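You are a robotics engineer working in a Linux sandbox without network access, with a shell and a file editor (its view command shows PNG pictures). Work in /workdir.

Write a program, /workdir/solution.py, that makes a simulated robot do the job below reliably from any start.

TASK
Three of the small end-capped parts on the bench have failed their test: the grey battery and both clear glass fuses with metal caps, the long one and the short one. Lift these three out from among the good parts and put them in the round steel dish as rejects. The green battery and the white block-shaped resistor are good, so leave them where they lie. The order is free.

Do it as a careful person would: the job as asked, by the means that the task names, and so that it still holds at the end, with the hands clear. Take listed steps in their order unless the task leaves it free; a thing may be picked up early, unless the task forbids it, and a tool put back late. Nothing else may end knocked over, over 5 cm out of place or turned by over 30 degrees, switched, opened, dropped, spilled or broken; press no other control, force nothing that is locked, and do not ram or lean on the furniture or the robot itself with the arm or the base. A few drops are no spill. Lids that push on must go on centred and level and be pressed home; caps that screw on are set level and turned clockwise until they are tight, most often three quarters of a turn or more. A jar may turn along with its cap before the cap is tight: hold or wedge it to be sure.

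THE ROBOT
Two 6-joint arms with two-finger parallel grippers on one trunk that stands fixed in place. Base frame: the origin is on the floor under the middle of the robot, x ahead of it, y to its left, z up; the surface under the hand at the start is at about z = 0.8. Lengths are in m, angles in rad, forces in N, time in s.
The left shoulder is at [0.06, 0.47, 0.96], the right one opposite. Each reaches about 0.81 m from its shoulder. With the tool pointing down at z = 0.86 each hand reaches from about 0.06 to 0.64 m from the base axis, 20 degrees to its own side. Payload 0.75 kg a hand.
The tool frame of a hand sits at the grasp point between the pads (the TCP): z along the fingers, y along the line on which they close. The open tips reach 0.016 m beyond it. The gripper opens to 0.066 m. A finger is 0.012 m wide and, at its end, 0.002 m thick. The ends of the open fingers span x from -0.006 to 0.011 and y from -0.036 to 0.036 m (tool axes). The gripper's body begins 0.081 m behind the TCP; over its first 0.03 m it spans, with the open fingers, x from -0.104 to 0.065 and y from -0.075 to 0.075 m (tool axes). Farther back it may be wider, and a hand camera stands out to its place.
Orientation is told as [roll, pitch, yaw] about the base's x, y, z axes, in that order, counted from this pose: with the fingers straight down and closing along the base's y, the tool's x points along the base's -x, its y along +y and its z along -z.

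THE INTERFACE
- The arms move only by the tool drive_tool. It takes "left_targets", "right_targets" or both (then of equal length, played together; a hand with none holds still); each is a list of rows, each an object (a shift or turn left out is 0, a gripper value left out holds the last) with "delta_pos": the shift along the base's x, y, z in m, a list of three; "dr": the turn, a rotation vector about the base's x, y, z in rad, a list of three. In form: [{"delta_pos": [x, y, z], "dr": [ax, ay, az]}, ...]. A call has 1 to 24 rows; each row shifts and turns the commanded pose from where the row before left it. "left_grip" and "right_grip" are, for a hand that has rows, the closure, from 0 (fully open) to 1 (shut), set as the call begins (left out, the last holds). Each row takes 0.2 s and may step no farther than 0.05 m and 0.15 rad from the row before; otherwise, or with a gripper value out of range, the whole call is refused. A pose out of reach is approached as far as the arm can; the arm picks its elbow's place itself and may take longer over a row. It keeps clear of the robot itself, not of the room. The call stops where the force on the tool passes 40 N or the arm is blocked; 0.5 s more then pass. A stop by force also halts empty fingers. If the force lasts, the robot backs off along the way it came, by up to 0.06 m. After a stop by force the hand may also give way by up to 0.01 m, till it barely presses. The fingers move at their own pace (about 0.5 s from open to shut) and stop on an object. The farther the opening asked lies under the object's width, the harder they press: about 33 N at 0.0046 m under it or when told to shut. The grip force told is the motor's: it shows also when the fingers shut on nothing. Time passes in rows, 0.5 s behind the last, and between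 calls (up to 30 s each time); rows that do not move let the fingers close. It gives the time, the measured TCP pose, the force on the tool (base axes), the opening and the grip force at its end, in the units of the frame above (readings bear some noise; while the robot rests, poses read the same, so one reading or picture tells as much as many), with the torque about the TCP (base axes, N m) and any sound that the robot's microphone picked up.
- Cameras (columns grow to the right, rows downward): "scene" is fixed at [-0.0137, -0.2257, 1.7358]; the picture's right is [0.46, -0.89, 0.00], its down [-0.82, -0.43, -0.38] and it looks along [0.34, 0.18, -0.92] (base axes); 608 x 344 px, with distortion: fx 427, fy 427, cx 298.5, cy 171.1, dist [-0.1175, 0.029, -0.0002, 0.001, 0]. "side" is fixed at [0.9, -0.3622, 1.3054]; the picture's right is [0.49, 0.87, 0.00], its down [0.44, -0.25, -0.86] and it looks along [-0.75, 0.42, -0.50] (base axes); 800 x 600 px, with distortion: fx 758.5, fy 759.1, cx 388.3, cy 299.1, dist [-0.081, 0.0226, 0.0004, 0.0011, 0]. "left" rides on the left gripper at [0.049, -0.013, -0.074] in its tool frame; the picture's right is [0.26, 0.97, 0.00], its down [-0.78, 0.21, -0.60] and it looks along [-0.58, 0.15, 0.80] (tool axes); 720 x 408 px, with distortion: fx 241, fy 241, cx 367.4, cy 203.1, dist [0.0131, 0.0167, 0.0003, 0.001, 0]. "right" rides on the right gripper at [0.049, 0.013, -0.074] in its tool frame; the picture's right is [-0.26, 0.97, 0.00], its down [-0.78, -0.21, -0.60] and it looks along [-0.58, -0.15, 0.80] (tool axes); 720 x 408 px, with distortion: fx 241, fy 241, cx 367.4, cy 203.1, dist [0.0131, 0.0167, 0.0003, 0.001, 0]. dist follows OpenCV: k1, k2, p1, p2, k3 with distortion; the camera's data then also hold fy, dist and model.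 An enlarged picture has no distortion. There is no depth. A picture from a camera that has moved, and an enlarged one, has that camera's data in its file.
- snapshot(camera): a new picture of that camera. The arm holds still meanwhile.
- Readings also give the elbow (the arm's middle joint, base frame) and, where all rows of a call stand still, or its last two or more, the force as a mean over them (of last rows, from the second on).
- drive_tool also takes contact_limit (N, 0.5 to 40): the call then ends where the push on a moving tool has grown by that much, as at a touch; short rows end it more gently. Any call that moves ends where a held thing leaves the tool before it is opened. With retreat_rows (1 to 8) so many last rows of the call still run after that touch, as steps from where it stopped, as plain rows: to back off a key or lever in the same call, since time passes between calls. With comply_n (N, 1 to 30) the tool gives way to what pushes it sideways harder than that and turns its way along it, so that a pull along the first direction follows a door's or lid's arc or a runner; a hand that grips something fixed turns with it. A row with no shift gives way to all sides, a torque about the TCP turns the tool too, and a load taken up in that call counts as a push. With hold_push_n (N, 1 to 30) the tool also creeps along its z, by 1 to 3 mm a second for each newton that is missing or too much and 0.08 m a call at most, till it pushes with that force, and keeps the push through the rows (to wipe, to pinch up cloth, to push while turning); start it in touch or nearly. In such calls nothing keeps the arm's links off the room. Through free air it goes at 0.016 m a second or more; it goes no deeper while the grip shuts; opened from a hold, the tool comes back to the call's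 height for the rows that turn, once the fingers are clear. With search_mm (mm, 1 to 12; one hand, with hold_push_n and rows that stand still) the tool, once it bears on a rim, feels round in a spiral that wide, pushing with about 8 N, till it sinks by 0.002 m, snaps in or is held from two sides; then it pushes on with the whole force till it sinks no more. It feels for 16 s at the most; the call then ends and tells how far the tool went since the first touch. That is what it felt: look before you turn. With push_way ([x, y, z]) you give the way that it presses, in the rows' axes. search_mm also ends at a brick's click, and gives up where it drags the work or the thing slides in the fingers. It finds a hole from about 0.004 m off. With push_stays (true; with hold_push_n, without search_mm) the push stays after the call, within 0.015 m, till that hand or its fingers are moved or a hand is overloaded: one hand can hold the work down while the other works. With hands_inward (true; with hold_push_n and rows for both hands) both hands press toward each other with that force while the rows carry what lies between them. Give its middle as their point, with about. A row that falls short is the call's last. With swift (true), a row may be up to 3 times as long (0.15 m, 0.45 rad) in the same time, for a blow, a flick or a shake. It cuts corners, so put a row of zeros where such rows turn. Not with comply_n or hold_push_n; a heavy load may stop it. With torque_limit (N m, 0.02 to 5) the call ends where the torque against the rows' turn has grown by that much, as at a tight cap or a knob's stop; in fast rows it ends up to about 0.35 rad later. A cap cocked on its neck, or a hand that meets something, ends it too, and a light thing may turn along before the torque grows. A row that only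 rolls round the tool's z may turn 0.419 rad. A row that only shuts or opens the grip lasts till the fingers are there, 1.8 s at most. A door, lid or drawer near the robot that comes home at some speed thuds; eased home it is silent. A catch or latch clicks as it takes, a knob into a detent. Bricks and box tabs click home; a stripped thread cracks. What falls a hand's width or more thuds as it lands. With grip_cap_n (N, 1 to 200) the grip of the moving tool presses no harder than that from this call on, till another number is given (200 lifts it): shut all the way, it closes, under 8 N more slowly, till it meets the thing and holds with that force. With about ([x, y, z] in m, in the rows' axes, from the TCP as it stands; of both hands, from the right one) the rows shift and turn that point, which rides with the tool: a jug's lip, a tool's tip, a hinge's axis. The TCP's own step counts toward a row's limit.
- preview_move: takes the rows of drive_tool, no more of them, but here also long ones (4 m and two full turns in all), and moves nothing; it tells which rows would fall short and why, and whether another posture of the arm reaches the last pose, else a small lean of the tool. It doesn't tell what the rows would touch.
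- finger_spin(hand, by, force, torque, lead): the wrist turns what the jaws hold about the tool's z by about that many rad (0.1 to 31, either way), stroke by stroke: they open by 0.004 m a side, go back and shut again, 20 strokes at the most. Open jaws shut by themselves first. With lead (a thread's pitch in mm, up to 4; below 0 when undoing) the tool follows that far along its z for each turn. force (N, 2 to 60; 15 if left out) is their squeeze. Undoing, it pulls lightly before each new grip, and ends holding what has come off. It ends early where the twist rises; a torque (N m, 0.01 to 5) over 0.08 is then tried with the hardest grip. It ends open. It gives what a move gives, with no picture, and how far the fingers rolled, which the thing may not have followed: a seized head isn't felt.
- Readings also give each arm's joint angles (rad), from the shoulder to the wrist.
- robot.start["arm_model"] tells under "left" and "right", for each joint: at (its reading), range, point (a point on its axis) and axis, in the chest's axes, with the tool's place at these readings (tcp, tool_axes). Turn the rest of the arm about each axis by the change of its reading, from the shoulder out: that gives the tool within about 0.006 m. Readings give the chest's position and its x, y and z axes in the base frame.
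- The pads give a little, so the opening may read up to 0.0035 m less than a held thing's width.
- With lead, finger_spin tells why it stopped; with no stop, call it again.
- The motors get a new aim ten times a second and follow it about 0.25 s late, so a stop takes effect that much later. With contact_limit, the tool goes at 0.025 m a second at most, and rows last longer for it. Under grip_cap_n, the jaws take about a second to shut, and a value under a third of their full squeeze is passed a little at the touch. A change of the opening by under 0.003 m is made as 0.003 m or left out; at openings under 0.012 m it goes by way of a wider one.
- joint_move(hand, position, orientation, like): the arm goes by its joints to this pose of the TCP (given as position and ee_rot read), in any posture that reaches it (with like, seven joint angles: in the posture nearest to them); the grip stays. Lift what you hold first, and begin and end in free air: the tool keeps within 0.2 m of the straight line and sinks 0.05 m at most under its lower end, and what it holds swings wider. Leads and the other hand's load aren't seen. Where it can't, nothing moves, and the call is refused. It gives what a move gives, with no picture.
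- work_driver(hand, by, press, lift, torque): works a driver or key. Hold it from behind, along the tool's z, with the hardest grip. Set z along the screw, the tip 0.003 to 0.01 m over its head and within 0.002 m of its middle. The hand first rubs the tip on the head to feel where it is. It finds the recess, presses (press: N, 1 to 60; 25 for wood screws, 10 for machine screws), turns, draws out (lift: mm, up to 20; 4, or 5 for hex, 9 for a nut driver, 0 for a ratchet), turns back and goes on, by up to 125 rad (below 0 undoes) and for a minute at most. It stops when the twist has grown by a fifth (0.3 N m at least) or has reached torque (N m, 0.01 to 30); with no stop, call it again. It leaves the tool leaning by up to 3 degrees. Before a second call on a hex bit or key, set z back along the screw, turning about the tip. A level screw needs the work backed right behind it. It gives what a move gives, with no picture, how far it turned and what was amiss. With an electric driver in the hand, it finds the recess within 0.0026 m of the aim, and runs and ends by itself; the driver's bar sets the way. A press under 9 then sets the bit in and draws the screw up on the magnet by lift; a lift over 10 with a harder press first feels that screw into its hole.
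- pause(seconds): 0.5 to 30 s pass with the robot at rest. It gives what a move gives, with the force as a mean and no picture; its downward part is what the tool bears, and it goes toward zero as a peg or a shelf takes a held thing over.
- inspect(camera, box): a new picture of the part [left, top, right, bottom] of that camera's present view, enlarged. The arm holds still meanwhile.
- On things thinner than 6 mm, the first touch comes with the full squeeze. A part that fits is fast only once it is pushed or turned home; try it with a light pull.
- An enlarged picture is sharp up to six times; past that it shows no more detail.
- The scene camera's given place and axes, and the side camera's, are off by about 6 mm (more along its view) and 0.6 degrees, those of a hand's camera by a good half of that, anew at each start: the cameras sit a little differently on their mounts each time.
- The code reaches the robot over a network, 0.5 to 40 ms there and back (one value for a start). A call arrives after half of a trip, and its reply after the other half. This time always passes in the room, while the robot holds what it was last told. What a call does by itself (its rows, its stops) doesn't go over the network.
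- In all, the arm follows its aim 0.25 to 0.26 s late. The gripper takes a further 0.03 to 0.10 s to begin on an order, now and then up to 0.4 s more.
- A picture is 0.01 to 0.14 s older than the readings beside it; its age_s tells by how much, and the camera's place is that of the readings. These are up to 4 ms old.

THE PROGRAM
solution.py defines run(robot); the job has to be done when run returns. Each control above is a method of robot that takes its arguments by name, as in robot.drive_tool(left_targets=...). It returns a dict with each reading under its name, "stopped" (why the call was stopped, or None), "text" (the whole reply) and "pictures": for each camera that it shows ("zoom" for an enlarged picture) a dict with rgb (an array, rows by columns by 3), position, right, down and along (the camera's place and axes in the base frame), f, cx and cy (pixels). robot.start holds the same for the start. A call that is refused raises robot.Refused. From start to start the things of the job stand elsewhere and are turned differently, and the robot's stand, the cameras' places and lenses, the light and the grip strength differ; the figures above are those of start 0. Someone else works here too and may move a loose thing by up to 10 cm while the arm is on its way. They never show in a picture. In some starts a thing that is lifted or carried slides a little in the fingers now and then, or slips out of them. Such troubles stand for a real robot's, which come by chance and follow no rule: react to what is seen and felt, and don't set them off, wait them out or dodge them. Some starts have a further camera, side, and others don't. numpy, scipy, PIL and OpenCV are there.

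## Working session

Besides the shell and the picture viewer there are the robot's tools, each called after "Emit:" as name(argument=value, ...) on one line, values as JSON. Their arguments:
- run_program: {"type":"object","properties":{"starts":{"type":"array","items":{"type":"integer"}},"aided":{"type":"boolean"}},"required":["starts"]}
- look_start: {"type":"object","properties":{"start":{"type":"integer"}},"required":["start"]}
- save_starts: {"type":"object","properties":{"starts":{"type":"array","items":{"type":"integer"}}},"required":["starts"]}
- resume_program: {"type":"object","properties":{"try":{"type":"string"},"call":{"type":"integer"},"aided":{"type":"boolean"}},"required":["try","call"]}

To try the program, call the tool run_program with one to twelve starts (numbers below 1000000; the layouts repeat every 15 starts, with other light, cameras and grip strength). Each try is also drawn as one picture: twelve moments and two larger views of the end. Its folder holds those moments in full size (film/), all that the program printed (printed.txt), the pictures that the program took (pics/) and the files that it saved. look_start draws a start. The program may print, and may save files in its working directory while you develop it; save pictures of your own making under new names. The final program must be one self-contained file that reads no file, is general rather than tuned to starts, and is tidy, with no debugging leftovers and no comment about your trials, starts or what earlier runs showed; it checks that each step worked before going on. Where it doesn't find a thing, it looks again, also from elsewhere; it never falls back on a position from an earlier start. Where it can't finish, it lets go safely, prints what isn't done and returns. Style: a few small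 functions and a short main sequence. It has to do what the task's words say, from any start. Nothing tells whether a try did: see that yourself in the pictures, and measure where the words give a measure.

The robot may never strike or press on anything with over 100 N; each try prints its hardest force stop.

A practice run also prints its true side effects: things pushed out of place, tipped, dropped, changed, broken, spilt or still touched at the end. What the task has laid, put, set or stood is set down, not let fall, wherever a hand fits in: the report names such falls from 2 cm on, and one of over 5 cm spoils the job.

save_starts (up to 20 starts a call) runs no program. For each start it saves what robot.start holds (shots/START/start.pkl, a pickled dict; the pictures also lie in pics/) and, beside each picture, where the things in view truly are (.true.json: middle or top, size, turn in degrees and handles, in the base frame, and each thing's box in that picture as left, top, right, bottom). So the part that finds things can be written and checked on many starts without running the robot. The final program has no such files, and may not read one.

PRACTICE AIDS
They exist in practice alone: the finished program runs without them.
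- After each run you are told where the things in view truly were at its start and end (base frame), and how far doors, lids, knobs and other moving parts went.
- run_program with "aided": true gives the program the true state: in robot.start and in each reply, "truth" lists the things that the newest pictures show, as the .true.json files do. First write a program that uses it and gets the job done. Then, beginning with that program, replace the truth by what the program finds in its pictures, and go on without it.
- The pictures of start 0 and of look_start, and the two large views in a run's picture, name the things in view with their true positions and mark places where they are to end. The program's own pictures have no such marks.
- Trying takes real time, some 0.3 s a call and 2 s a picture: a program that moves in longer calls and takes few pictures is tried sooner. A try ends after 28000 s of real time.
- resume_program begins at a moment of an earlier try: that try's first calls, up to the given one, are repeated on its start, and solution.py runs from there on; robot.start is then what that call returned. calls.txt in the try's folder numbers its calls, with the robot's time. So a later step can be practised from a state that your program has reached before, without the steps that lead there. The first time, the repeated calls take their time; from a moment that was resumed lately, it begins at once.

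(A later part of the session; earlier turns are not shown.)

Emit:
run_program(starts=[25,26,27,28,29,30,33,35,36,37,38,39], aided=true)

```text
start 25: the program ran to its end; ended at 178 s after 196 calls; force stops 0; side effects: none; picture: runs/008_start25/film.png
truly, at the start (base frame, m): grey penlight cell middle [0.325, -0.013, 0.807], turned 22.0 degrees; steel parts dish middle [0.275, -0.255, 0.821], turned 86.0 degrees; long glass fuse middle [0.238, -0.008, 0.803], turned 156.0 degrees; short glass fuse middle [0.422, -0.099, 0.803], turned 33.0 degrees; green penlight cell middle [0.448, 0.034, 0.807], turned 3.0 degrees; cement power resistor middle [0.398, 0.176, 0.804], turned 95.0 degrees; red meter lead plug middle [0.556, -0.313, 0.84], turned -90.0 degrees; black meter lead plug middle [0.556, -0.287, 0.84], turned -90.0 degrees; multimeter selector middle [0.61, -0.3, 0.838], turned to 0.0 degrees (shut 0.0, open 120.0); calculator clear key middle [0.491, -0.04, 0.816], slid to -0.0 (shut 0.0, open 0.002); red meter lead middle [0.57, -0.492, 0.806]; calculator zero key middle [0.491, -0.063, 0.816], slid to -0.0 (shut 0.0, open 0.002); black meter lead middle [0.576, -0.494, 0.806]; black meter probe middle [0.596, -0.435, 0.806], turned -90.0 degrees; multimeter middle [0.62, -0.3, 0.817], turned -90.0 degrees; pen click button middle [0.491, 0.151, 0.804], slid to -0.0 (shut 0.0, open 0.006)
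truly, at the end (base frame, m): grey penlight cell middle [0.278, -0.262, 0.821], turned 40.0 degrees; steel parts dish middle [0.277, -0.257, 0.821], turned 86.0 degrees; long glass fuse middle [0.26, -0.24, 0.817], turned -135.0 degrees; short glass fuse middle [0.303, -0.283, 0.817], turned 34.0 degrees; green penlight cell middle [0.448, 0.034, 0.807], turned 3.0 degrees; cement power resistor middle [0.398, 0.176, 0.804], turned 95.0 degrees; red meter lead middle [0.57, -0.492, 0.806]; black meter lead middle [0.576, -0.494, 0.806]; red supply lead middle [0.561, 0.438, 0.814]; pliers middle [0.58, 0.812, 0.808], turned -10.0 degrees; black supply lead middle [0.595, 0.404, 0.815]; red meter lead plug middle [0.556, -0.313, 0.84], turned -90.0 degrees
truly, parts that move: multimeter selector turns from 0 (shut) to 120 (open) degrees: 0 at the start, 0 to 0 on the way, 0 at the end; calculator clear key slides from 0 (shut) to 2 (open) mm: -0 at the start, -0 to -0 on the way, -0 at the end; calculator zero key slides from 0 (shut) to 2 (open) mm: -0 at the start, -0 to -0 on the way, -0 at the end; pen click button slides from 0 (shut) to 6 (open) mm: -0 at the start, -0 to -0 on the way, -0 at the end; calculator plus key slides from 0 (shut) to 2 (open) mm: -0 at the start, -0 to -0 on the way, -0 at the end; calculator minus key slides from 0 (shut) to 2 (open) mm: -0 at the start, -0 to -0 on the way, -0 at the end; calculator equals key slides from 0 (shut) to 2 (open) mm: -0 at the start, -0 to -0 on the way, -0 at the end; calculator one key slides from 0 (shut) to 2 (open) mm: -0 at the start, -0 to -0 on the way, -0 at the end
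The grey battery and both fuses lie in the dish.

start 26: the program did not end by itself; ended at 117 s after 142 calls; force stops 0; side effects: none; picture: runs/008_start26/film.png
truly, at the start (base frame, m): grey penlight cell middle [0.46, 0.181, 0.807], turned 109.0 degrees; steel parts dish middle [0.395, -0.077, 0.821], turned 174.0 degrees; long glass fuse middle [0.286, 0.159, 0.803], turned 157.0 degrees; short glass fuse middle [0.298, 0.075, 0.803], turned 166.0 degrees; green penlight cell middle [0.484, 0.053, 0.807], turned -178.0 degrees; cement power resistor middle [0.292, 0.29, 0.804], turned 6.0 degrees; calculator clear key middle [0.541, -0.091, 0.816], slid to -0.0 (shut 0.0, open 0.002); calculator zero key middle [0.541, -0.114, 0.816], slid to -0.0 (shut 0.0, open 0.002); calculator equals key middle [0.541, -0.137, 0.816], slid to -0.0 (shut 0.0, open 0.002); calculator one key middle [0.564, -0.091, 0.816], slid to -0.0 (shut 0.0, open 0.002); calculator plus key middle [0.541, -0.16, 0.816], slid to -0.0 (shut 0.0, open 0.002); calculator two key middle [0.564, -0.114, 0.816], slid to -0.0 (shut 0.0, open 0.002); calculator three key middle [0.564, -0.137, 0.816], slid to -0.0 (shut 0.0, open 0.002); calculator four key middle [0.586, -0.091, 0.816], slid to -0.0 (shut 0.0, open 0.002); calculator minus key middle [0.564, -0.16, 0.816], slid to -0.0 (shut 0.0, open 0.002); calculator five key middle [0.586, -0.114, 0.816], slid to -0.0 (shut 0.0, open 0.002)
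truly, at the end (base frame, m): grey penlight cell middle [0.368, -0.081, 0.821], turned 120.0 degrees; steel parts dish middle [0.395, -0.077, 0.821], turned 174.0 degrees; long glass fuse middle [0.417, -0.053, 0.817], turned 127.0 degrees; short glass fuse middle [0.298, 0.075, 0.803], turned 166.0 degrees; green penlight cell middle [0.484, 0.053, 0.807], turned -178.0 degrees; cement power resistor middle [0.292, 0.29, 0.804], turned 6.0 degrees; red meter lead middle [0.619, -0.542, 0.806]; black meter lead middle [0.626, -0.544, 0.806]; red meter probe middle [0.646, -0.54, 0.806], turned -90.0 degrees; red meter lead plug middle [0.606, -0.363, 0.84], turned -90.0 degrees
truly, parts that move: calculator clear key slides from 0 (shut) to 2 (open) mm: -0 at the start, -0 to -0 on the way, -0 at the end; calculator zero key slides from 0 (shut) to 2 (open) mm: -0 at the start, -0 to -0 on the way, -0 at the end; calculator equals key slides from 0 (shut) to 2 (open) mm: -0 at the start, -0 to -0 on the way, -0 at the end; calculator one key slides from 0 (shut) to 2 (open) mm: -0 at the start, -0 to -0 on the way, -0 at the end; calculator plus key slides from 0 (shut) to 2 (open) mm: -0 at the start, -0 to -0 on the way, -0 at the end; calculator two key slides from 0 (shut) to 2 (open) mm: -0 at the start, -0 to -0 on the way, -0 at the end; calculator three key slides from 0 (shut) to 2 (open) mm: -0 at the start, -0 to -0 on the way, -0 at the end; calculator four key slides from 0 (shut) to 2 (open) mm: -0 at the start, -0 to -0 on the way, -0 at the end

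start 27: the program ran to its end; ended at 267 s after 299 calls; force stops 0; side effects: none; picture: runs/008_start27/film.png
truly, at the start (base frame, m): grey penlight cell middle [0.329, 0.196, 0.807], turned -151.0 degrees; steel parts dish middle [0.333, -0.088, 0.821], turned -62.0 degrees; long glass fuse middle [0.421, 0.115, 0.803], turned -168.0 degrees; short glass fuse middle [0.344, 0.079, 0.803], turned -143.0 degrees; green penlight cell middle [0.361, 0.138, 0.807], turned -152.0 degrees; cement power resistor middle [0.413, 0.458, 0.804], turned -165.0 degrees; calculator clear key middle [0.541, -0.091, 0.816], slid to -0.0 (shut 0.0, open 0.002); calculator zero key middle [0.541, -0.114, 0.816], slid to -0.0 (shut 0.0, open 0.002); calculator equals key middle [0.541, -0.137, 0.816], slid to -0.0 (shut 0.0, open 0.002); calculator one key middle [0.564, -0.091, 0.816], slid to -0.0 (shut 0.0, open 0.002); calculator two key middle [0.564, -0.114, 0.816], slid to -0.0 (shut 0.0, open 0.002); calculator plus key middle [0.541, -0.16, 0.816], slid to -0.0 (shut 0.0, open 0.002); calculator three key middle [0.564, -0.137, 0.816], slid to -0.0 (shut 0.0, open 0.002); calculator four key middle [0.586, -0.091, 0.816], slid to -0.0 (shut 0.0, open 0.002); pen click button middle [0.541, 0.101, 0.804], slid to -0.0 (shut 0.0, open 0.006); calculator minus key middle [0.564, -0.16, 0.816], slid to -0.0 (shut 0.0, open 0.002)
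truly, at the end (base frame, m): grey penlight cell middle [0.367, -0.074, 0.821], turned 88.0 degrees; steel parts dish middle [0.333, -0.088, 0.821], turned -62.0 degrees; long glass fuse middle [0.333, -0.06, 0.817], turned 119.0 degrees; short glass fuse middle [0.327, -0.109, 0.817], turned 116.0 degrees; green penlight cell middle [0.361, 0.138, 0.807], turned -152.0 degrees; cement power resistor middle [0.413, 0.458, 0.804], turned -165.0 degrees; red meter lead middle [0.619, -0.542, 0.806]; black meter lead middle [0.626, -0.544, 0.806]; pliers middle [0.63, 0.762, 0.808], turned -10.0 degrees; red meter probe middle [0.646, -0.54, 0.806], turned -90.0 degrees
truly, parts that move: calculator clear key slides from 0 (shut) to 2 (open) mm: -0 at the start, -0 to -0 on the way, -0 at the end; calculator zero key slides from 0 (shut) to 2 (open) mm: -0 at the start, -0 to -0 on the way, -0 at the end; calculator equals key slides from 0 (shut) to 2 (open) mm: -0 at the start, -0 to -0 on the way, -0 at the end; calculator one key slides from 0 (shut) to 2 (open) mm: -0 at the start, -0 to -0 on the way, -0 at the end; calculator two key slides from 0 (shut) to 2 (open) mm: -0 at the start, -0 to -0 on the way, -0 at the end; calculator plus key slides from 0 (shut) to 2 (open) mm: -0 at the start, -0 to -0 on the way, -0 at the end; calculator three key slides from 0 (shut) to 2 (open) mm: -0 at the start, -0 to -0 on the way, -0 at the end; calculator four key slides from 0 (shut) to 2 (open) mm: -0 at the start, -0 to -0 on the way, -0 at the end
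Looking again: left arm: stopped in row 6 (left hand): the held thing left the tool; the commanded pose is now the measured one.
Looking again: the grey battery is not where it was seen.
The grey battery and both fuses lie in the dish.

start 28: the program ran to its end; ended at 342 s after 390 calls; force stops 0; side effects: none; picture: runs/008_start28/film.png
truly, at the start (base frame, m): grey penlight cell middle [0.368, 0.224, 0.807], turned 180.0 degrees; steel parts dish middle [0.399, -0.086, 0.821], turned 179.0 degrees; long glass fuse middle [0.386, 0.161, 0.803], turned 16.0 degrees; short glass fuse middle [0.491, 0.12, 0.803], turned 121.0 degrees; green penlight cell middle [0.474, 0.378, 0.807], turned 123.0 degrees; cement power resistor middle [0.294, 0.337, 0.804], turned -35.0 degrees; calculator clear key middle [0.541, -0.14, 0.816], slid to -0.0 (shut 0.0, open 0.002); calculator zero key middle [0.541, -0.163, 0.816], slid to -0.0 (shut 0.0, open 0.002); pen click button middle [0.541, 0.051, 0.804], slid to -0.0 (shut 0.0, open 0.006); calculator equals key middle [0.541, -0.186, 0.816], slid to -0.0 (shut 0.0, open 0.002); calculator one key middle [0.564, -0.14, 0.816], slid to -0.0 (shut 0.0, open 0.002); calculator two key middle [0.564, -0.163, 0.816], slid to -0.0 (shut 0.0, open 0.002); calculator plus key middle [0.541, -0.209, 0.816], slid to -0.0 (shut 0.0, open 0.002); calculator three key middle [0.564, -0.186, 0.816], slid to -0.0 (shut 0.0, open 0.002); calculator four key middle [0.586, -0.14, 0.816], slid to -0.0 (shut 0.0, open 0.002); calculator five key middle [0.586, -0.163, 0.816], slid to -0.0 (shut 0.0, open 0.002)
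truly, at the end (base frame, m): grey penlight cell middle [0.411, -0.1, 0.821], turned -133.0 degrees; steel parts dish middle [0.399, -0.086, 0.821], turned 179.0 degrees; long glass fuse middle [0.373, -0.069, 0.817], turned 53.0 degrees; short glass fuse middle [0.403, -0.062, 0.817], turned -129.0 degrees; green penlight cell middle [0.474, 0.378, 0.807], turned 123.0 degrees; cement power resistor middle [0.294, 0.337, 0.804], turned -35.0 degrees; red meter lead middle [0.62, -0.592, 0.806]; black meter lead middle [0.626, -0.594, 0.806]; red meter lead plug middle [0.606, -0.413, 0.84], turned -90.0 degrees; black meter lead plug middle [0.606, -0.387, 0.84], turned -90.0 degrees; red meter probe middle [0.646, -0.59, 0.806], turned -90.0 degrees
truly, parts that move: calculator clear key slides from 0 (shut) to 2 (open) mm: -0 at the start, -0 to -0 on the way, -0 at the end; calculator zero key slides from 0 (shut) to 2 (open) mm: -0 at the start, -0 to -0 on the way, -0 at the end; pen click button slides from 0 (shut) to 6 (open) mm: -0 at the start, -0 to -0 on the way, -0 at the end; calculator equals key slides from 0 (shut) to 2 (open) mm: -0 at the start, -0 to -0 on the way, -0 at the end; calculator one key slides from 0 (shut) to 2 (open) mm: -0 at the start, -0 to -0 on the way, -0 at the end; calculator two key slides from 0 (shut) to 2 (open) mm: -0 at the start, -0 to -0 on the way, -0 at the end; calculator plus key slides from 0 (shut) to 2 (open) mm: -0 at the start, -0 to -0 on the way, -0 at the end; calculator three key slides from 0 (shut) to 2 (open) mm: -0 at the start, -0 to -0 on the way, -0 at the end
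The grey battery and both fuses lie in the dish.

start 29: the program ran to its end; ended at 286 s after 331 calls; force stops 0; side effects: none; picture: runs/008_start29/film.png
truly, at the start (base frame, m): grey penlight cell middle [0.3, 0.398, 0.807], turned 27.0 degrees; steel parts dish middle [0.337, -0.053, 0.821], turned -170.0 degrees; long glass fuse middle [0.36, 0.168, 0.803], turned -16.0 degrees; short glass fuse middle [0.436, 0.18, 0.803], turned -86.0 degrees; green penlight cell middle [0.354, 0.25, 0.807], turned 167.0 degrees; cement power resistor middle [0.237, 0.311, 0.804], turned -79.0 degrees; calculator clear key middle [0.491, -0.091, 0.816], slid to -0.0 (shut 0.0, open 0.002); calculator zero key middle [0.491, -0.114, 0.816], slid to -0.0 (shut 0.0, open 0.002); calculator one key middle [0.514, -0.091, 0.816], slid to -0.0 (shut 0.0, open 0.002); calculator equals key middle [0.491, -0.137, 0.816], slid to -0.0 (shut 0.0, open 0.002); calculator two key middle [0.514, -0.114, 0.816], slid to -0.0 (shut 0.0, open 0.002); calculator four key middle [0.536, -0.091, 0.816], slid to -0.0 (shut 0.0, open 0.002); calculator plus key middle [0.491, -0.16, 0.816], slid to -0.0 (shut 0.0, open 0.002); pen click button middle [0.491, 0.101, 0.804], slid to -0.0 (shut 0.0, open 0.006); calculator three key middle [0.514, -0.137, 0.816], slid to -0.0 (shut 0.0, open 0.002); calculator five key middle [0.536, -0.114, 0.816], slid to -0.0 (shut 0.0, open 0.002)
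truly, at the end (base frame, m): grey penlight cell middle [0.316, -0.058, 0.821], turned -62.0 degrees; steel parts dish middle [0.337, -0.053, 0.821], turned -170.0 degrees; long glass fuse middle [0.363, -0.032, 0.817], turned -56.0 degrees; short glass fuse middle [0.329, -0.025, 0.817], turned -58.0 degrees; green penlight cell middle [0.354, 0.25, 0.807], turned 167.0 degrees; cement power resistor middle [0.237, 0.311, 0.804], turned -79.0 degrees; red meter lead middle [0.569, -0.542, 0.806]; black meter lead middle [0.576, -0.544, 0.806]; red meter probe middle [0.596, -0.54, 0.806], turned -90.0 degrees; pliers middle [0.58, 0.762, 0.808], turned -10.0 degrees; red meter lead plug middle [0.556, -0.363, 0.84], turned -90.0 degrees; black meter probe middle [0.596, -0.485, 0.806], turned -90.0 degrees; black meter lead plug middle [0.556, -0.337, 0.84], turned -90.0 degrees; red supply lead middle [0.561, 0.388, 0.814]
truly, parts that move: calculator clear key slides from 0 (shut) to 2 (open) mm: -0 at the start, -0 to -0 on the way, -0 at the end; calculator zero key slides from 0 (shut) to 2 (open) mm: -0 at the start, -0 to -0 on the way, -0 at the end; calculator one key slides from 0 (shut) to 2 (open) mm: -0 at the start, -0 to -0 on the way, -0 at the end; calculator equals key slides from 0 (shut) to 2 (open) mm: -0 at the start, -0 to -0 on the way, -0 at the end; calculator two key slides from 0 (shut) to 2 (open) mm: -0 at the start, -0 to -0 on the way, -0 at the end; calculator four key slides from 0 (shut) to 2 (open) mm: -0 at the start, -0 to -0 on the way, -0 at the end; calculator plus key slides from 0 (shut) to 2 (open) mm: -0 at the start, -0 to -0 on the way, -0 at the end; pen click button slides from 0 (shut) to 6 (open) mm: -0 at the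 start, -0 to -0 on the way, -0 at the end
Looking again: the grey battery is not where it was seen.
Looking again: left arm: stopped in row 5 (left hand): the held thing left the tool; the commanded pose is now the measured one.
Looking again: left arm: stopped in row 6 (left hand): the held thing left the tool; the commanded pose is now the measured one.
The grey battery and both fuses lie in the dish.

start 30: the program ran to its end; ended at 171 s after 188 calls; force stops 0; side effects: none; picture: runs/008_start30/film.png
truly, at the start (base frame, m): grey penlight cell middle [0.312, 0.005, 0.807], turned 51.0 degrees; steel parts dish middle [0.317, -0.208, 0.821], turned 155.0 degrees; long glass fuse middle [0.238, -0.039, 0.803], turned -84.0 degrees; short glass fuse middle [0.415, -0.034, 0.803], turned 109.0 degrees; green penlight cell middle [0.367, -0.011, 0.807], turned -110.0 degrees; cement power resistor middle [0.425, 0.178, 0.804], turned 152.0 degrees; pen click button middle [0.491, 0.101, 0.804], slid to -0.0 (shut 0.0, open 0.006); calculator clear key middle [0.491, -0.09, 0.816], slid to -0.0 (shut 0.0, open 0.002); red lead alligator clip middle [0.538, 0.173, 0.803], turned -104.0 degrees; ballpoint pen middle [0.558, 0.116, 0.811], turned -167.0 degrees; calculator zero key middle [0.491, -0.113, 0.816], slid to -0.0 (shut 0.0, open 0.002); calculator plus key middle [0.491, -0.159, 0.816], slid to -0.0 (shut 0.0, open 0.002); calculator one key middle [0.514, -0.09, 0.816], slid to -0.0 (shut 0.0, open 0.002); calculator equals key middle [0.491, -0.136, 0.816], slid to -0.0 (shut 0.0, open 0.002); red lead clip jaw middle [0.557, 0.162, 0.804], turned to 0.1 degrees (shut 0.0, open 21.0); calculator two key middle [0.514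, -0.113, 0.816], slid to -0.0 (shut 0.0, open 0.002)
truly, at the end (base frame, m): grey penlight cell middle [0.323, -0.211, 0.821], turned 45.0 degrees; steel parts dish middle [0.317, -0.208, 0.821], turned 155.0 degrees; long glass fuse middle [0.304, -0.189, 0.817], turned -131.0 degrees; short glass fuse middle [0.342, -0.231, 0.817], turned 40.0 degrees; green penlight cell middle [0.367, -0.011, 0.807], turned -110.0 degrees; cement power resistor middle [0.425, 0.178, 0.804], turned 152.0 degrees; red meter lead middle [0.57, -0.542, 0.806]; black meter lead middle [0.576, -0.544, 0.806]; pliers middle [0.58, 0.762, 0.808], turned -10.0 degrees; red meter probe middle [0.596, -0.54, 0.806], turned -90.0 degrees; red meter lead plug middle [0.556, -0.363, 0.84], turned -90.0 degrees; black meter probe middle [0.596, -0.485, 0.806], turned -90.0 degrees; red supply lead middle [0.561, 0.388, 0.814]; black meter lead plug middle [0.556, -0.337, 0.84], turned -90.0 degrees
truly, parts that move: pen click button slides from 0 (shut) to 6 (open) mm: -0 at the start, -0 to -0 on the way, -0 at the end; calculator clear key slides from 0 (shut) to 2 (open) mm: -0 at the start, -0 to -0 on the way, -0 at the end; calculator zero key slides from 0 (shut) to 2 (open) mm: -0 at the start, -0 to -0 on the way, -0 at the end; calculator plus key slides from 0 (shut) to 2 (open) mm: -0 at the start, -0 to -0 on the way, -0 at the end; calculator one key slides from 0 (shut) to 2 (open) mm: -0 at the start, -0 to -0 on the way, -0 at the end; calculator equals key slides from 0 (shut) to 2 (open) mm: -0 at the start, -0 to -0 on the way, -0 at the end; red lead clip jaw turns from 0 (shut) to 21 (open) degrees: 0.1 at the start, 0.1 to 0.1 on the way, 0.1 at the end; calculator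 two key slides from 0 (shut) to 2 (open) mm: -0 at the start, -0 to -0 on the way, -0 at the end
The grey battery and both fuses lie in the dish.

start 33: the program did not end by itself; ended at 119 s after 143 calls; force stops 0; side effects: none; picture: runs/008_start33/film.png
truly, at the start (base frame, m): grey penlight cell middle [0.262, -0.041, 0.807], turned 72.0 degrees; steel parts dish middle [0.35, -0.339, 0.821], turned -102.0 degrees; long glass fuse middle [0.387, -0.233, 0.803], turned -4.0 degrees; short glass fuse middle [0.372, -0.185, 0.803], turned 137.0 degrees; green penlight cell middle [0.494, -0.18, 0.807], turned 72.0 degrees; cement power resistor middle [0.37, 0.029, 0.804], turned -132.0 degrees; red supply lead middle [0.611, 0.388, 0.814]; black supply lead middle [0.645, 0.354, 0.815]; red meter lead plug middle [0.606, -0.363, 0.84], turned -90.0 degrees; black meter lead plug middle [0.606, -0.337, 0.84], turned -90.0 degrees; red lead alligator clip middle [0.588, 0.173, 0.803], turned -104.0 degrees; black supply lead plug middle [0.784, 0.463, 0.874], turned -90.0 degrees; red supply lead plug middle [0.785, 0.497, 0.874], turned -90.0 degrees; pliers middle [0.63, 0.762, 0.808], turned -10.0 degrees; multimeter selector middle [0.66, -0.35, 0.838], turned to 0.0 degrees (shut 0.0, open 120.0); supply output switch middle [0.794, 0.41, 0.87], turned to 10.0 degrees (shut -10.0, open 10.0)
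truly, at the end (base frame, m): grey penlight cell middle [0.342, -0.34, 0.821], turned 29.0 degrees; steel parts dish middle [0.349, -0.336, 0.821], turned -100.0 degrees; long glass fuse middle [0.328, -0.306, 0.817], turned 33.0 degrees; short glass fuse middle [0.372, -0.185, 0.803], turned 137.0 degrees; green penlight cell middle [0.494, -0.18, 0.807], turned 72.0 degrees; cement power resistor middle [0.37, 0.029, 0.804], turned -132.0 degrees; red meter lead middle [0.619, -0.542, 0.806]; black meter lead middle [0.626, -0.544, 0.806]; pliers middle [0.63, 0.762, 0.808], turned -10.0 degrees; red meter probe middle [0.646, -0.54, 0.806], turned -90.0 degrees; red supply lead middle [0.611, 0.388, 0.814]; red meter lead plug middle [0.606, -0.363, 0.84], turned -90.0 degrees
truly, parts that move: multimeter selector turns from 0 (shut) to 120 (open) degrees: 0 at the start, 0 to 0 on the way, 0 at the end; supply output switch turns from -10 (shut) to 10 (open) degrees: 10 at the start, 10 to 10 on the way, 10 at the end; calculator plus key slides from 0 (shut) to 2 (open) mm: -0 at the start, -0 to -0 on the way, -0 at the end; calculator clear key slides from 0 (shut) to 2 (open) mm: -0 at the start, -0 to -0 on the way, -0 at the end; calculator zero key slides from 0 (shut) to 2 (open) mm: -0 at the start, -0 to -0 on the way, -0 at the end; calculator equals key slides from 0 (shut) to 2 (open) mm: -0 at the start, -0 to -0 on the way, -0 at the end; calculator one key slides from 0 (shut) to 2 (open) mm: -0 at the start, -0 to -0 on the way, -0 at the end; calculator two key slides from 0 (shut) to 2 (open) mm: -0 at the start, -0 to -0 on the way, -0 at the end

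start 35: the program ran to its end; ended at 234 s after 261 calls; force stops 0; side effects: none; picture: runs/008_start35/film.png
truly, at the start (base frame, m): grey penlight cell middle [0.366, 0.125, 0.807], turned 28.0 degrees; steel parts dish middle [0.407, -0.217, 0.821], turned -179.0 degrees; long glass fuse middle [0.368, -0.035, 0.803], turned 93.0 degrees; short glass fuse middle [0.424, -0.087, 0.803], turned 2.0 degrees; green penlight cell middle [0.458, -0.045, 0.807], turned -179.0 degrees; cement power resistor middle [0.464, 0.057, 0.804], turned 4.0 degrees; calculator equals key middle [0.591, -0.187, 0.816], slid to -0.0 (shut 0.0, open 0.002); calculator plus key middle [0.591, -0.21, 0.816], slid to -0.0 (shut 0.0, open 0.002); calculator zero key middle [0.591, -0.164, 0.816], slid to -0.0 (shut 0.0, open 0.002); calculator clear key middle [0.591, -0.141, 0.816], slid to -0.0 (shut 0.0, open 0.002); pen click button middle [0.591, 0.051, 0.804], slid to -0.0 (shut 0.0, open 0.006); calculator three key middle [0.614, -0.187, 0.816], slid to -0.0 (shut 0.0, open 0.002); calculator minus key middle [0.614, -0.21, 0.816], slid to -0.0 (shut 0.0, open 0.002); calculator two key middle [0.614, -0.164, 0.816], slid to -0.0 (shut 0.0, open 0.002); calculator one key middle [0.614, -0.141, 0.816], slid to -0.0 (shut 0.0, open 0.002); calculator six key middle [0.636, -0.187, 0.816], slid to -0.0 (shut 0.0, open 0.002)
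truly, at the end (base frame, m): grey penlight cell middle [0.422, -0.239, 0.821], turned 30.0 degrees; steel parts dish middle [0.407, -0.217, 0.821], turned -179.0 degrees; long glass fuse middle [0.394, -0.194, 0.817], turned 37.0 degrees; short glass fuse middle [0.388, -0.227, 0.817], turned 34.0 degrees; green penlight cell middle [0.458, -0.045, 0.807], turned -179.0 degrees; cement power resistor middle [0.464, 0.057, 0.804], turned 4.0 degrees; red meter lead middle [0.669, -0.592, 0.806]; black meter lead middle [0.676, -0.594, 0.806]
truly, parts that move: calculator equals key slides from 0 (shut) to 2 (open) mm: -0 at the start, -0 to -0 on the way, -0 at the end; calculator plus key slides from 0 (shut) to 2 (open) mm: -0 at the start, -0 to -0 on the way, -0 at the end; calculator zero key slides from 0 (shut) to 2 (open) mm: -0 at the start, -0 to -0 on the way, -0 at the end; calculator clear key slides from 0 (shut) to 2 (open) mm: -0 at the start, -0 to -0 on the way, -0 at the end; pen click button slides from 0 (shut) to 6 (open) mm: -0 at the start, -0 to -0 on the way, -0 at the end; calculator three key slides from 0 (shut) to 2 (open) mm: -0 at the start, -0 to -0 on the way, -0 at the end; calculator minus key slides from 0 (shut) to 2 (open) mm: -0 at the start, -0 to -0 on the way, -0 at the end; calculator two key slides from 0 (shut) to 2 (open) mm: -0 at the start, -0 to -0 on the way, -0 at the end
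The grey battery and both fuses lie in the dish.

start 36: the program did not end by itself; ended at 122 s after 128 calls; force stops 0; side effects: none; picture: runs/008_start36/film.png
truly, at the start (base frame, m): grey penlight cell middle [0.357, 0.322, 0.807], turned 147.0 degrees; steel parts dish middle [0.394, -0.11, 0.821], turned -175.0 degrees; long glass fuse middle [0.39, 0.129, 0.803], turned 161.0 degrees; short glass fuse middle [0.41, 0.012, 0.803], turned -6.0 degrees; green penlight cell middle [0.289, 0.27, 0.807], turned 46.0 degrees; cement power resistor middle [0.369, 0.438, 0.804], turned 64.0 degrees; calculator clear key middle [0.541, -0.091, 0.816], slid to -0.0 (shut 0.0, open 0.002); calculator zero key middle [0.541, -0.114, 0.816], slid to -0.0 (shut 0.0, open 0.002); calculator equals key middle [0.541, -0.137, 0.816], slid to -0.0 (shut 0.0, open 0.002); calculator plus key middle [0.541, -0.16, 0.816], slid to -0.0 (shut 0.0, open 0.002); calculator one key middle [0.564, -0.091, 0.816], slid to -0.0 (shut 0.0, open 0.002); calculator two key middle [0.564, -0.114, 0.816], slid to -0.0 (shut 0.0, open 0.002); calculator three key middle [0.564, -0.137, 0.816], slid to -0.0 (shut 0.0, open 0.002); calculator minus key middle [0.564, -0.16, 0.816], slid to -0.0 (shut 0.0, open 0.002); calculator four key middle [0.586, -0.091, 0.816], slid to -0.0 (shut 0.0, open 0.002); calculator five key middle [0.586, -0.114, 0.816], slid to -0.0 (shut 0.0, open 0.002)
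truly, at the end (base frame, m): grey penlight cell middle [0.412, -0.127, 0.821], turned -132.0 degrees; steel parts dish middle [0.394, -0.11, 0.821], turned -175.0 degrees; long glass fuse middle [0.39, 0.129, 0.803], turned 161.0 degrees; short glass fuse middle [0.41, 0.012, 0.803], turned -6.0 degrees; green penlight cell middle [0.289, 0.27, 0.807], turned 46.0 degrees; cement power resistor middle [0.369, 0.438, 0.804], turned 64.0 degrees; red meter lead middle [0.62, -0.542, 0.806]; black meter lead middle [0.626, -0.544, 0.806]; red meter probe middle [0.646, -0.54, 0.806], turned -90.0 degrees
truly, parts that move: calculator clear key slides from 0 (shut) to 2 (open) mm: -0 at the start, -0 to -0 on the way, -0 at the end; calculator zero key slides from 0 (shut) to 2 (open) mm: -0 at the start, -0 to -0 on the way, -0 at the end; calculator equals key slides from 0 (shut) to 2 (open) mm: -0 at the start, -0 to -0 on the way, -0 at the end; calculator plus key slides from 0 (shut) to 2 (open) mm: -0 at the start, -0 to -0 on the way, -0 at the end; calculator one key slides from 0 (shut) to 2 (open) mm: -0 at the start, -0 to -0 on the way, -0 at the end; calculator two key slides from 0 (shut) to 2 (open) mm: -0 at the start, -0 to -0 on the way, -0 at the end; calculator three key slides from 0 (shut) to 2 (open) mm: -0 at the start, -0 to -0 on the way, -0 at the end; calculator minus key slides from 0 (shut) to 2 (open) mm: -0 at the start, -0 to -0 on the way, -0 at the end

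start 37: the program ran to its end; ended at 179 s after 197 calls; force stops 0; side effects: none; picture: runs/008_start37/film.png
truly, at the start (base frame, m): grey penlight cell middle [0.337, -0.02, 0.807], turned -1.0 degrees; steel parts dish middle [0.323, -0.299, 0.821], turned 149.0 degrees; long glass fuse middle [0.269, -0.066, 0.803], turned 17.0 degrees; short glass fuse middle [0.436, -0.131, 0.803], turned -141.0 degrees; green penlight cell middle [0.478, 0.046, 0.807], turned -154.0 degrees; cement power resistor middle [0.414, 0.138, 0.804], turned 138.0 degrees; pen click button middle [0.541, 0.101, 0.804], slid to -0.0 (shut 0.0, open 0.006); calculator clear key middle [0.541, -0.091, 0.816], slid to -0.0 (shut 0.0, open 0.002); calculator zero key middle [0.541, -0.114, 0.816], slid to -0.0 (shut 0.0, open 0.002); calculator one key middle [0.564, -0.091, 0.816], slid to -0.0 (shut 0.0, open 0.002); calculator equals key middle [0.541, -0.137, 0.816], slid to -0.0 (shut 0.0, open 0.002); calculator two key middle [0.564, -0.114, 0.816], slid to -0.0 (shut 0.0, open 0.002); calculator four key middle [0.586, -0.091, 0.816], slid to -0.0 (shut 0.0, open 0.002); calculator plus key middle [0.541, -0.16, 0.816], slid to -0.0 (shut 0.0, open 0.002); ballpoint pen middle [0.608, 0.116, 0.811], turned -167.0 degrees; calculator three key middle [0.564, -0.137, 0.816], slid to -0.0 (shut 0.0, open 0.002)
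truly, at the end (base frame, m): grey penlight cell middle [0.339, -0.323, 0.821], turned 21.0 degrees; steel parts dish middle [0.325, -0.302, 0.821], turned 146.0 degrees; long glass fuse middle [0.311, -0.28, 0.817], turned 30.0 degrees; short glass fuse middle [0.353, -0.289, 0.817], turned -155.0 degrees; green penlight cell middle [0.478, 0.046, 0.807], turned -154.0 degrees; cement power resistor middle [0.414, 0.138, 0.804], turned 138.0 degrees; red meter lead middle [0.619, -0.542, 0.806]; black meter lead middle [0.626, -0.544, 0.806]; pliers middle [0.63, 0.762, 0.808], turned -10.0 degrees
truly, parts that move: pen click button slides from 0 (shut) to 6 (open) mm: -0 at the start, -0 to -0 on the way, -0 at the end; calculator clear key slides from 0 (shut) to 2 (open) mm: -0 at the start, -0 to -0 on the way, -0 at the end; calculator zero key slides from 0 (shut) to 2 (open) mm: -0 at the start, -0 to -0 on the way, -0 at the end; calculator one key slides from 0 (shut) to 2 (open) mm: -0 at the start, -0 to -0 on the way, -0 at the end; calculator equals key slides from 0 (shut) to 2 (open) mm: -0 at the start, -0 to -0 on the way, -0 at the end; calculator two key slides from 0 (shut) to 2 (open) mm: -0 at the start, -0 to -0 on the way, -0 at the end; calculator four key slides from 0 (shut) to 2 (open) mm: -0 at the start, -0 to -0 on the way, -0 at the end; calculator plus key slides from 0 (shut) to 2 (open) mm: -0 at the start, -0 to -0 on the way, -0 at the end
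The grey battery and both fuses lie in the dish.

start 38: the program ran to its end; ended at 170 s after 205 calls; force stops 0; side effects: none; picture: runs/008_start38/film.png
truly, at the start (base frame, m): grey penlight cell middle [0.343, -0.03, 0.807], turned -96.0 degrees; steel parts dish middle [0.328, -0.35, 0.821], turned -19.0 degrees; long glass fuse middle [0.329, -0.231, 0.803], turned 2.0 degrees; short glass fuse middle [0.382, -0.205, 0.803], turned 115.0 degrees; green penlight cell middle [0.491, -0.041, 0.807], turned 59.0 degrees; cement power resistor middle [0.267, -0.046, 0.804], turned -113.0 degrees; red meter lead plug middle [0.606, -0.413, 0.84], turned -90.0 degrees; red supply lead middle [0.611, 0.338, 0.814]; black meter lead plug middle [0.606, -0.387, 0.84], turned -90.0 degrees; black supply lead middle [0.645, 0.304, 0.815]; red meter lead middle [0.62, -0.592, 0.806]; multimeter selector middle [0.66, -0.4, 0.838], turned to 0.0 degrees (shut 0.0, open 120.0); black meter lead middle [0.626, -0.594, 0.806]; pliers middle [0.63, 0.712, 0.808], turned -10.0 degrees; black meter probe middle [0.646, -0.535, 0.806], turned -90.0 degrees; multimeter middle [0.67, -0.4, 0.817], turned -90.0 degrees
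truly, at the end (base frame, m): grey penlight cell middle [0.335, -0.371, 0.821], turned -161.0 degrees; steel parts dish middle [0.328, -0.35, 0.821], turned -19.0 degrees; long glass fuse middle [0.316, -0.322, 0.817], turned 29.0 degrees; short glass fuse middle [0.3, -0.353, 0.817], turned 25.0 degrees; green penlight cell middle [0.491, -0.041, 0.807], turned 59.0 degrees; cement power resistor middle [0.267, -0.046, 0.804], turned -113.0 degrees; red meter lead middle [0.62, -0.592, 0.806]; black meter lead middle [0.626, -0.594, 0.806]; pliers middle [0.63, 0.712, 0.808], turned -10.0 degrees; red meter lead plug middle [0.606, -0.413, 0.84], turned -90.0 degrees; black meter lead plug middle [0.606, -0.387, 0.84], turned -90.0 degrees; red meter probe middle [0.646, -0.59, 0.806], turned -90.0 degrees; black meter probe middle [0.646, -0.535, 0.806], turned -90.0 degrees
truly, parts that move: multimeter selector turns from 0 (shut) to 120 (open) degrees: 0 at the start, 0 to 0 on the way, 0 at the end; calculator plus key slides from 0 (shut) to 2 (open) mm: -0 at the start, -0 to -0 on the way, -0 at the end; calculator clear key slides from 0 (shut) to 2 (open) mm: -0 at the start, -0 to -0 on the way, -0 at the end; calculator zero key slides from 0 (shut) to 2 (open) mm: -0 at the start, -0 to -0 on the way, -0 at the end; calculator one key slides from 0 (shut) to 2 (open) mm: -0 at the start, -0 to -0 on the way, -0 at the end; calculator equals key slides from 0 (shut) to 2 (open) mm: -0 at the start, -0 to -0 on the way, -0 at the end; calculator two key slides from 0 (shut) to 2 (open) mm: -0 at the start, -0 to -0 on the way, -0 at the end; calculator four key slides from 0 (shut) to 2 (open) mm: -0 at the start, -0 to -0 on the way, -0 at the end
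The grey battery and both fuses lie in the dish.

start 39: the program ran to its end; ended at 169 s after 195 calls; force stops 0; side effects: none; picture: runs/008_start39/film.png
truly, at the start (base frame, m): grey penlight cell middle [0.47, -0.025, 0.807], turned 82.0 degrees; steel parts dish middle [0.423, -0.308, 0.821], turned -6.0 degrees; long glass fuse middle [0.42, -0.095, 0.803], turned -100.0 degrees; short glass fuse middle [0.486, -0.203, 0.803], turned 68.0 degrees; green penlight cell middle [0.405, 0.008, 0.807], turned 176.0 degrees; cement power resistor middle [0.318, -0.011, 0.804], turned -141.0 degrees; black meter lead plug middle [0.606, -0.337, 0.84], turned -90.0 degrees; red meter lead plug middle [0.606, -0.363, 0.84], turned -90.0 degrees; calculator plus key middle [0.541, -0.159, 0.816], slid to -0.0 (shut 0.0, open 0.002); calculator equals key middle [0.541, -0.136, 0.816], slid to -0.0 (shut 0.0, open 0.002); calculator minus key middle [0.564, -0.159, 0.816], slid to -0.0 (shut 0.0, open 0.002); calculator three key middle [0.564, -0.136, 0.816], slid to -0.0 (shut 0.0, open 0.002); calculator zero key middle [0.541, -0.113, 0.816], slid to -0.0 (shut 0.0, open 0.002); calculator times key middle [0.586, -0.159, 0.816], slid to -0.0 (shut 0.0, open 0.002); calculator two key middle [0.564, -0.113, 0.816], slid to -0.0 (shut 0.0, open 0.002); calculator six key middle [0.586, -0.136, 0.816], slid to -0.0 (shut 0.0, open 0.002)
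truly, at the end (base frame, m): grey penlight cell middle [0.431, -0.335, 0.821], turned 21.0 degrees; steel parts dish middle [0.423, -0.308, 0.821], turned -6.0 degrees; long glass fuse middle [0.409, -0.288, 0.817], turned -152.0 degrees; short glass fuse middle [0.446, -0.295, 0.817], turned 26.0 degrees; green penlight cell middle [0.405, 0.008, 0.807], turned 176.0 degrees; cement power resistor middle [0.318, -0.011, 0.804], turned -141.0 degrees; red meter lead middle [0.62, -0.542, 0.806]; black meter lead middle [0.626, -0.544, 0.806]; pliers middle [0.63, 0.762, 0.808], turned -10.0 degrees; red meter probe middle [0.646, -0.54, 0.806], turned -90.0 degrees; red meter lead plug middle [0.606, -0.363, 0.84], turned -90.0 degrees; black meter probe middle [0.646, -0.485, 0.806], turned -90.0 degrees
truly, parts that move: calculator plus key slides from 0 (shut) to 2 (open) mm: -0 at the start, -0 to -0 on the way, -0 at the end; calculator equals key slides from 0 (shut) to 2 (open) mm: -0 at the start, -0 to -0 on the way, -0 at the end; calculator minus key slides from 0 (shut) to 2 (open) mm: -0 at the start, -0 to -0 on the way, -0 at the end; calculator three key slides from 0 (shut) to 2 (open) mm: -0 at the start, -0 to -0 on the way, -0 at the end; calculator zero key slides from 0 (shut) to 2 (open) mm: -0 at the start, -0 to -0 on the way, -0 at the end; calculator times key slides from 0 (shut) to 2 (open) mm: -0 at the start, -0 to -0 on the way, -0 at the end; calculator two key slides from 0 (shut) to 2 (open) mm: -0 at the start, -0 to -0 on the way, -0 at the end; calculator six key slides from 0 (shut) to 2 (open) mm: -0 at the start, -0 to -0 on the way, -0 at the end
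The grey battery and both fuses lie in the dish.
```

```bash
cd /workdir; for s in 26 33 36; do echo "== $s"; ls -la runs/008_start$s | tail -n +4 | awk '{print $5,$8,$9}' | tr '\n' ';'; echo; tail -n 4 runs/008_start$s/calls.txt; cat runs/008_start$s/printed.txt; done; free -m; nproc; cat /sys/fs/cgroup/memory.max /sys/fs/cgroup/memory.peak /sys/fs/cgroup/memory.events 2>&1; df -h /workdir /tmp | cat; dmesg 2>&1 | tail -5; ulimit -a | grep -i "mem\|cpu"
```

```text
== 26
2898 1970 calls.txt;4096 22:32 film;1237250 1970 film.png;4096 22:30 pics;0 22:27 printed.txt;31189 22:27 solution.py;
139 117.3 s inspect
140 117.4 s inspect
141 117.4 s inspect
142 117.4 s inspect
== 33
2901 1970 calls.txt;4096 22:33 film;1295287 1970 film.png;4096 22:32 pics;0 22:27 printed.txt;31189 22:27 solution.py;
140 119.0 s inspect
141 119.0 s inspect
142 119.1 s inspect
143 119.1 s inspect
== 36
2623 1970 calls.txt;4096 22:34 film;1273260 1970 film.png;4096 22:33 pics;0 22:28 printed.txt;31189 22:28 solution.py;
125 122.0 s inspect
126 122.1 s inspect
127 122.1 s inspect
128 122.2 s inspect
               total        used        free      shared  buff/cache   available
Mem:            3984         350        3414          13         444        3634
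Swap:              0           0           0
2
cat: /sys/fs/cgroup/memory.max: No such file or directory
cat: /sys/fs/cgroup/memory.peak: No such file or directory
cat: /sys/fs/cgroup/memory.events: No such file or directory
Filesystem      Size  Used Avail Use% Mounted on
/dev/vda        252G  3.8G   78G   5% /
/dev/vda        252G  3.8G   78G   5% /
bash: line 81: dmesg: command not found
max locked memory           (kbytes, -l) 8192
max memory size             (kbytes, -m) unlimited
cpu time                   (seconds, -t) unlimited
virtual memory              (kbytes, -v) unlimited
```

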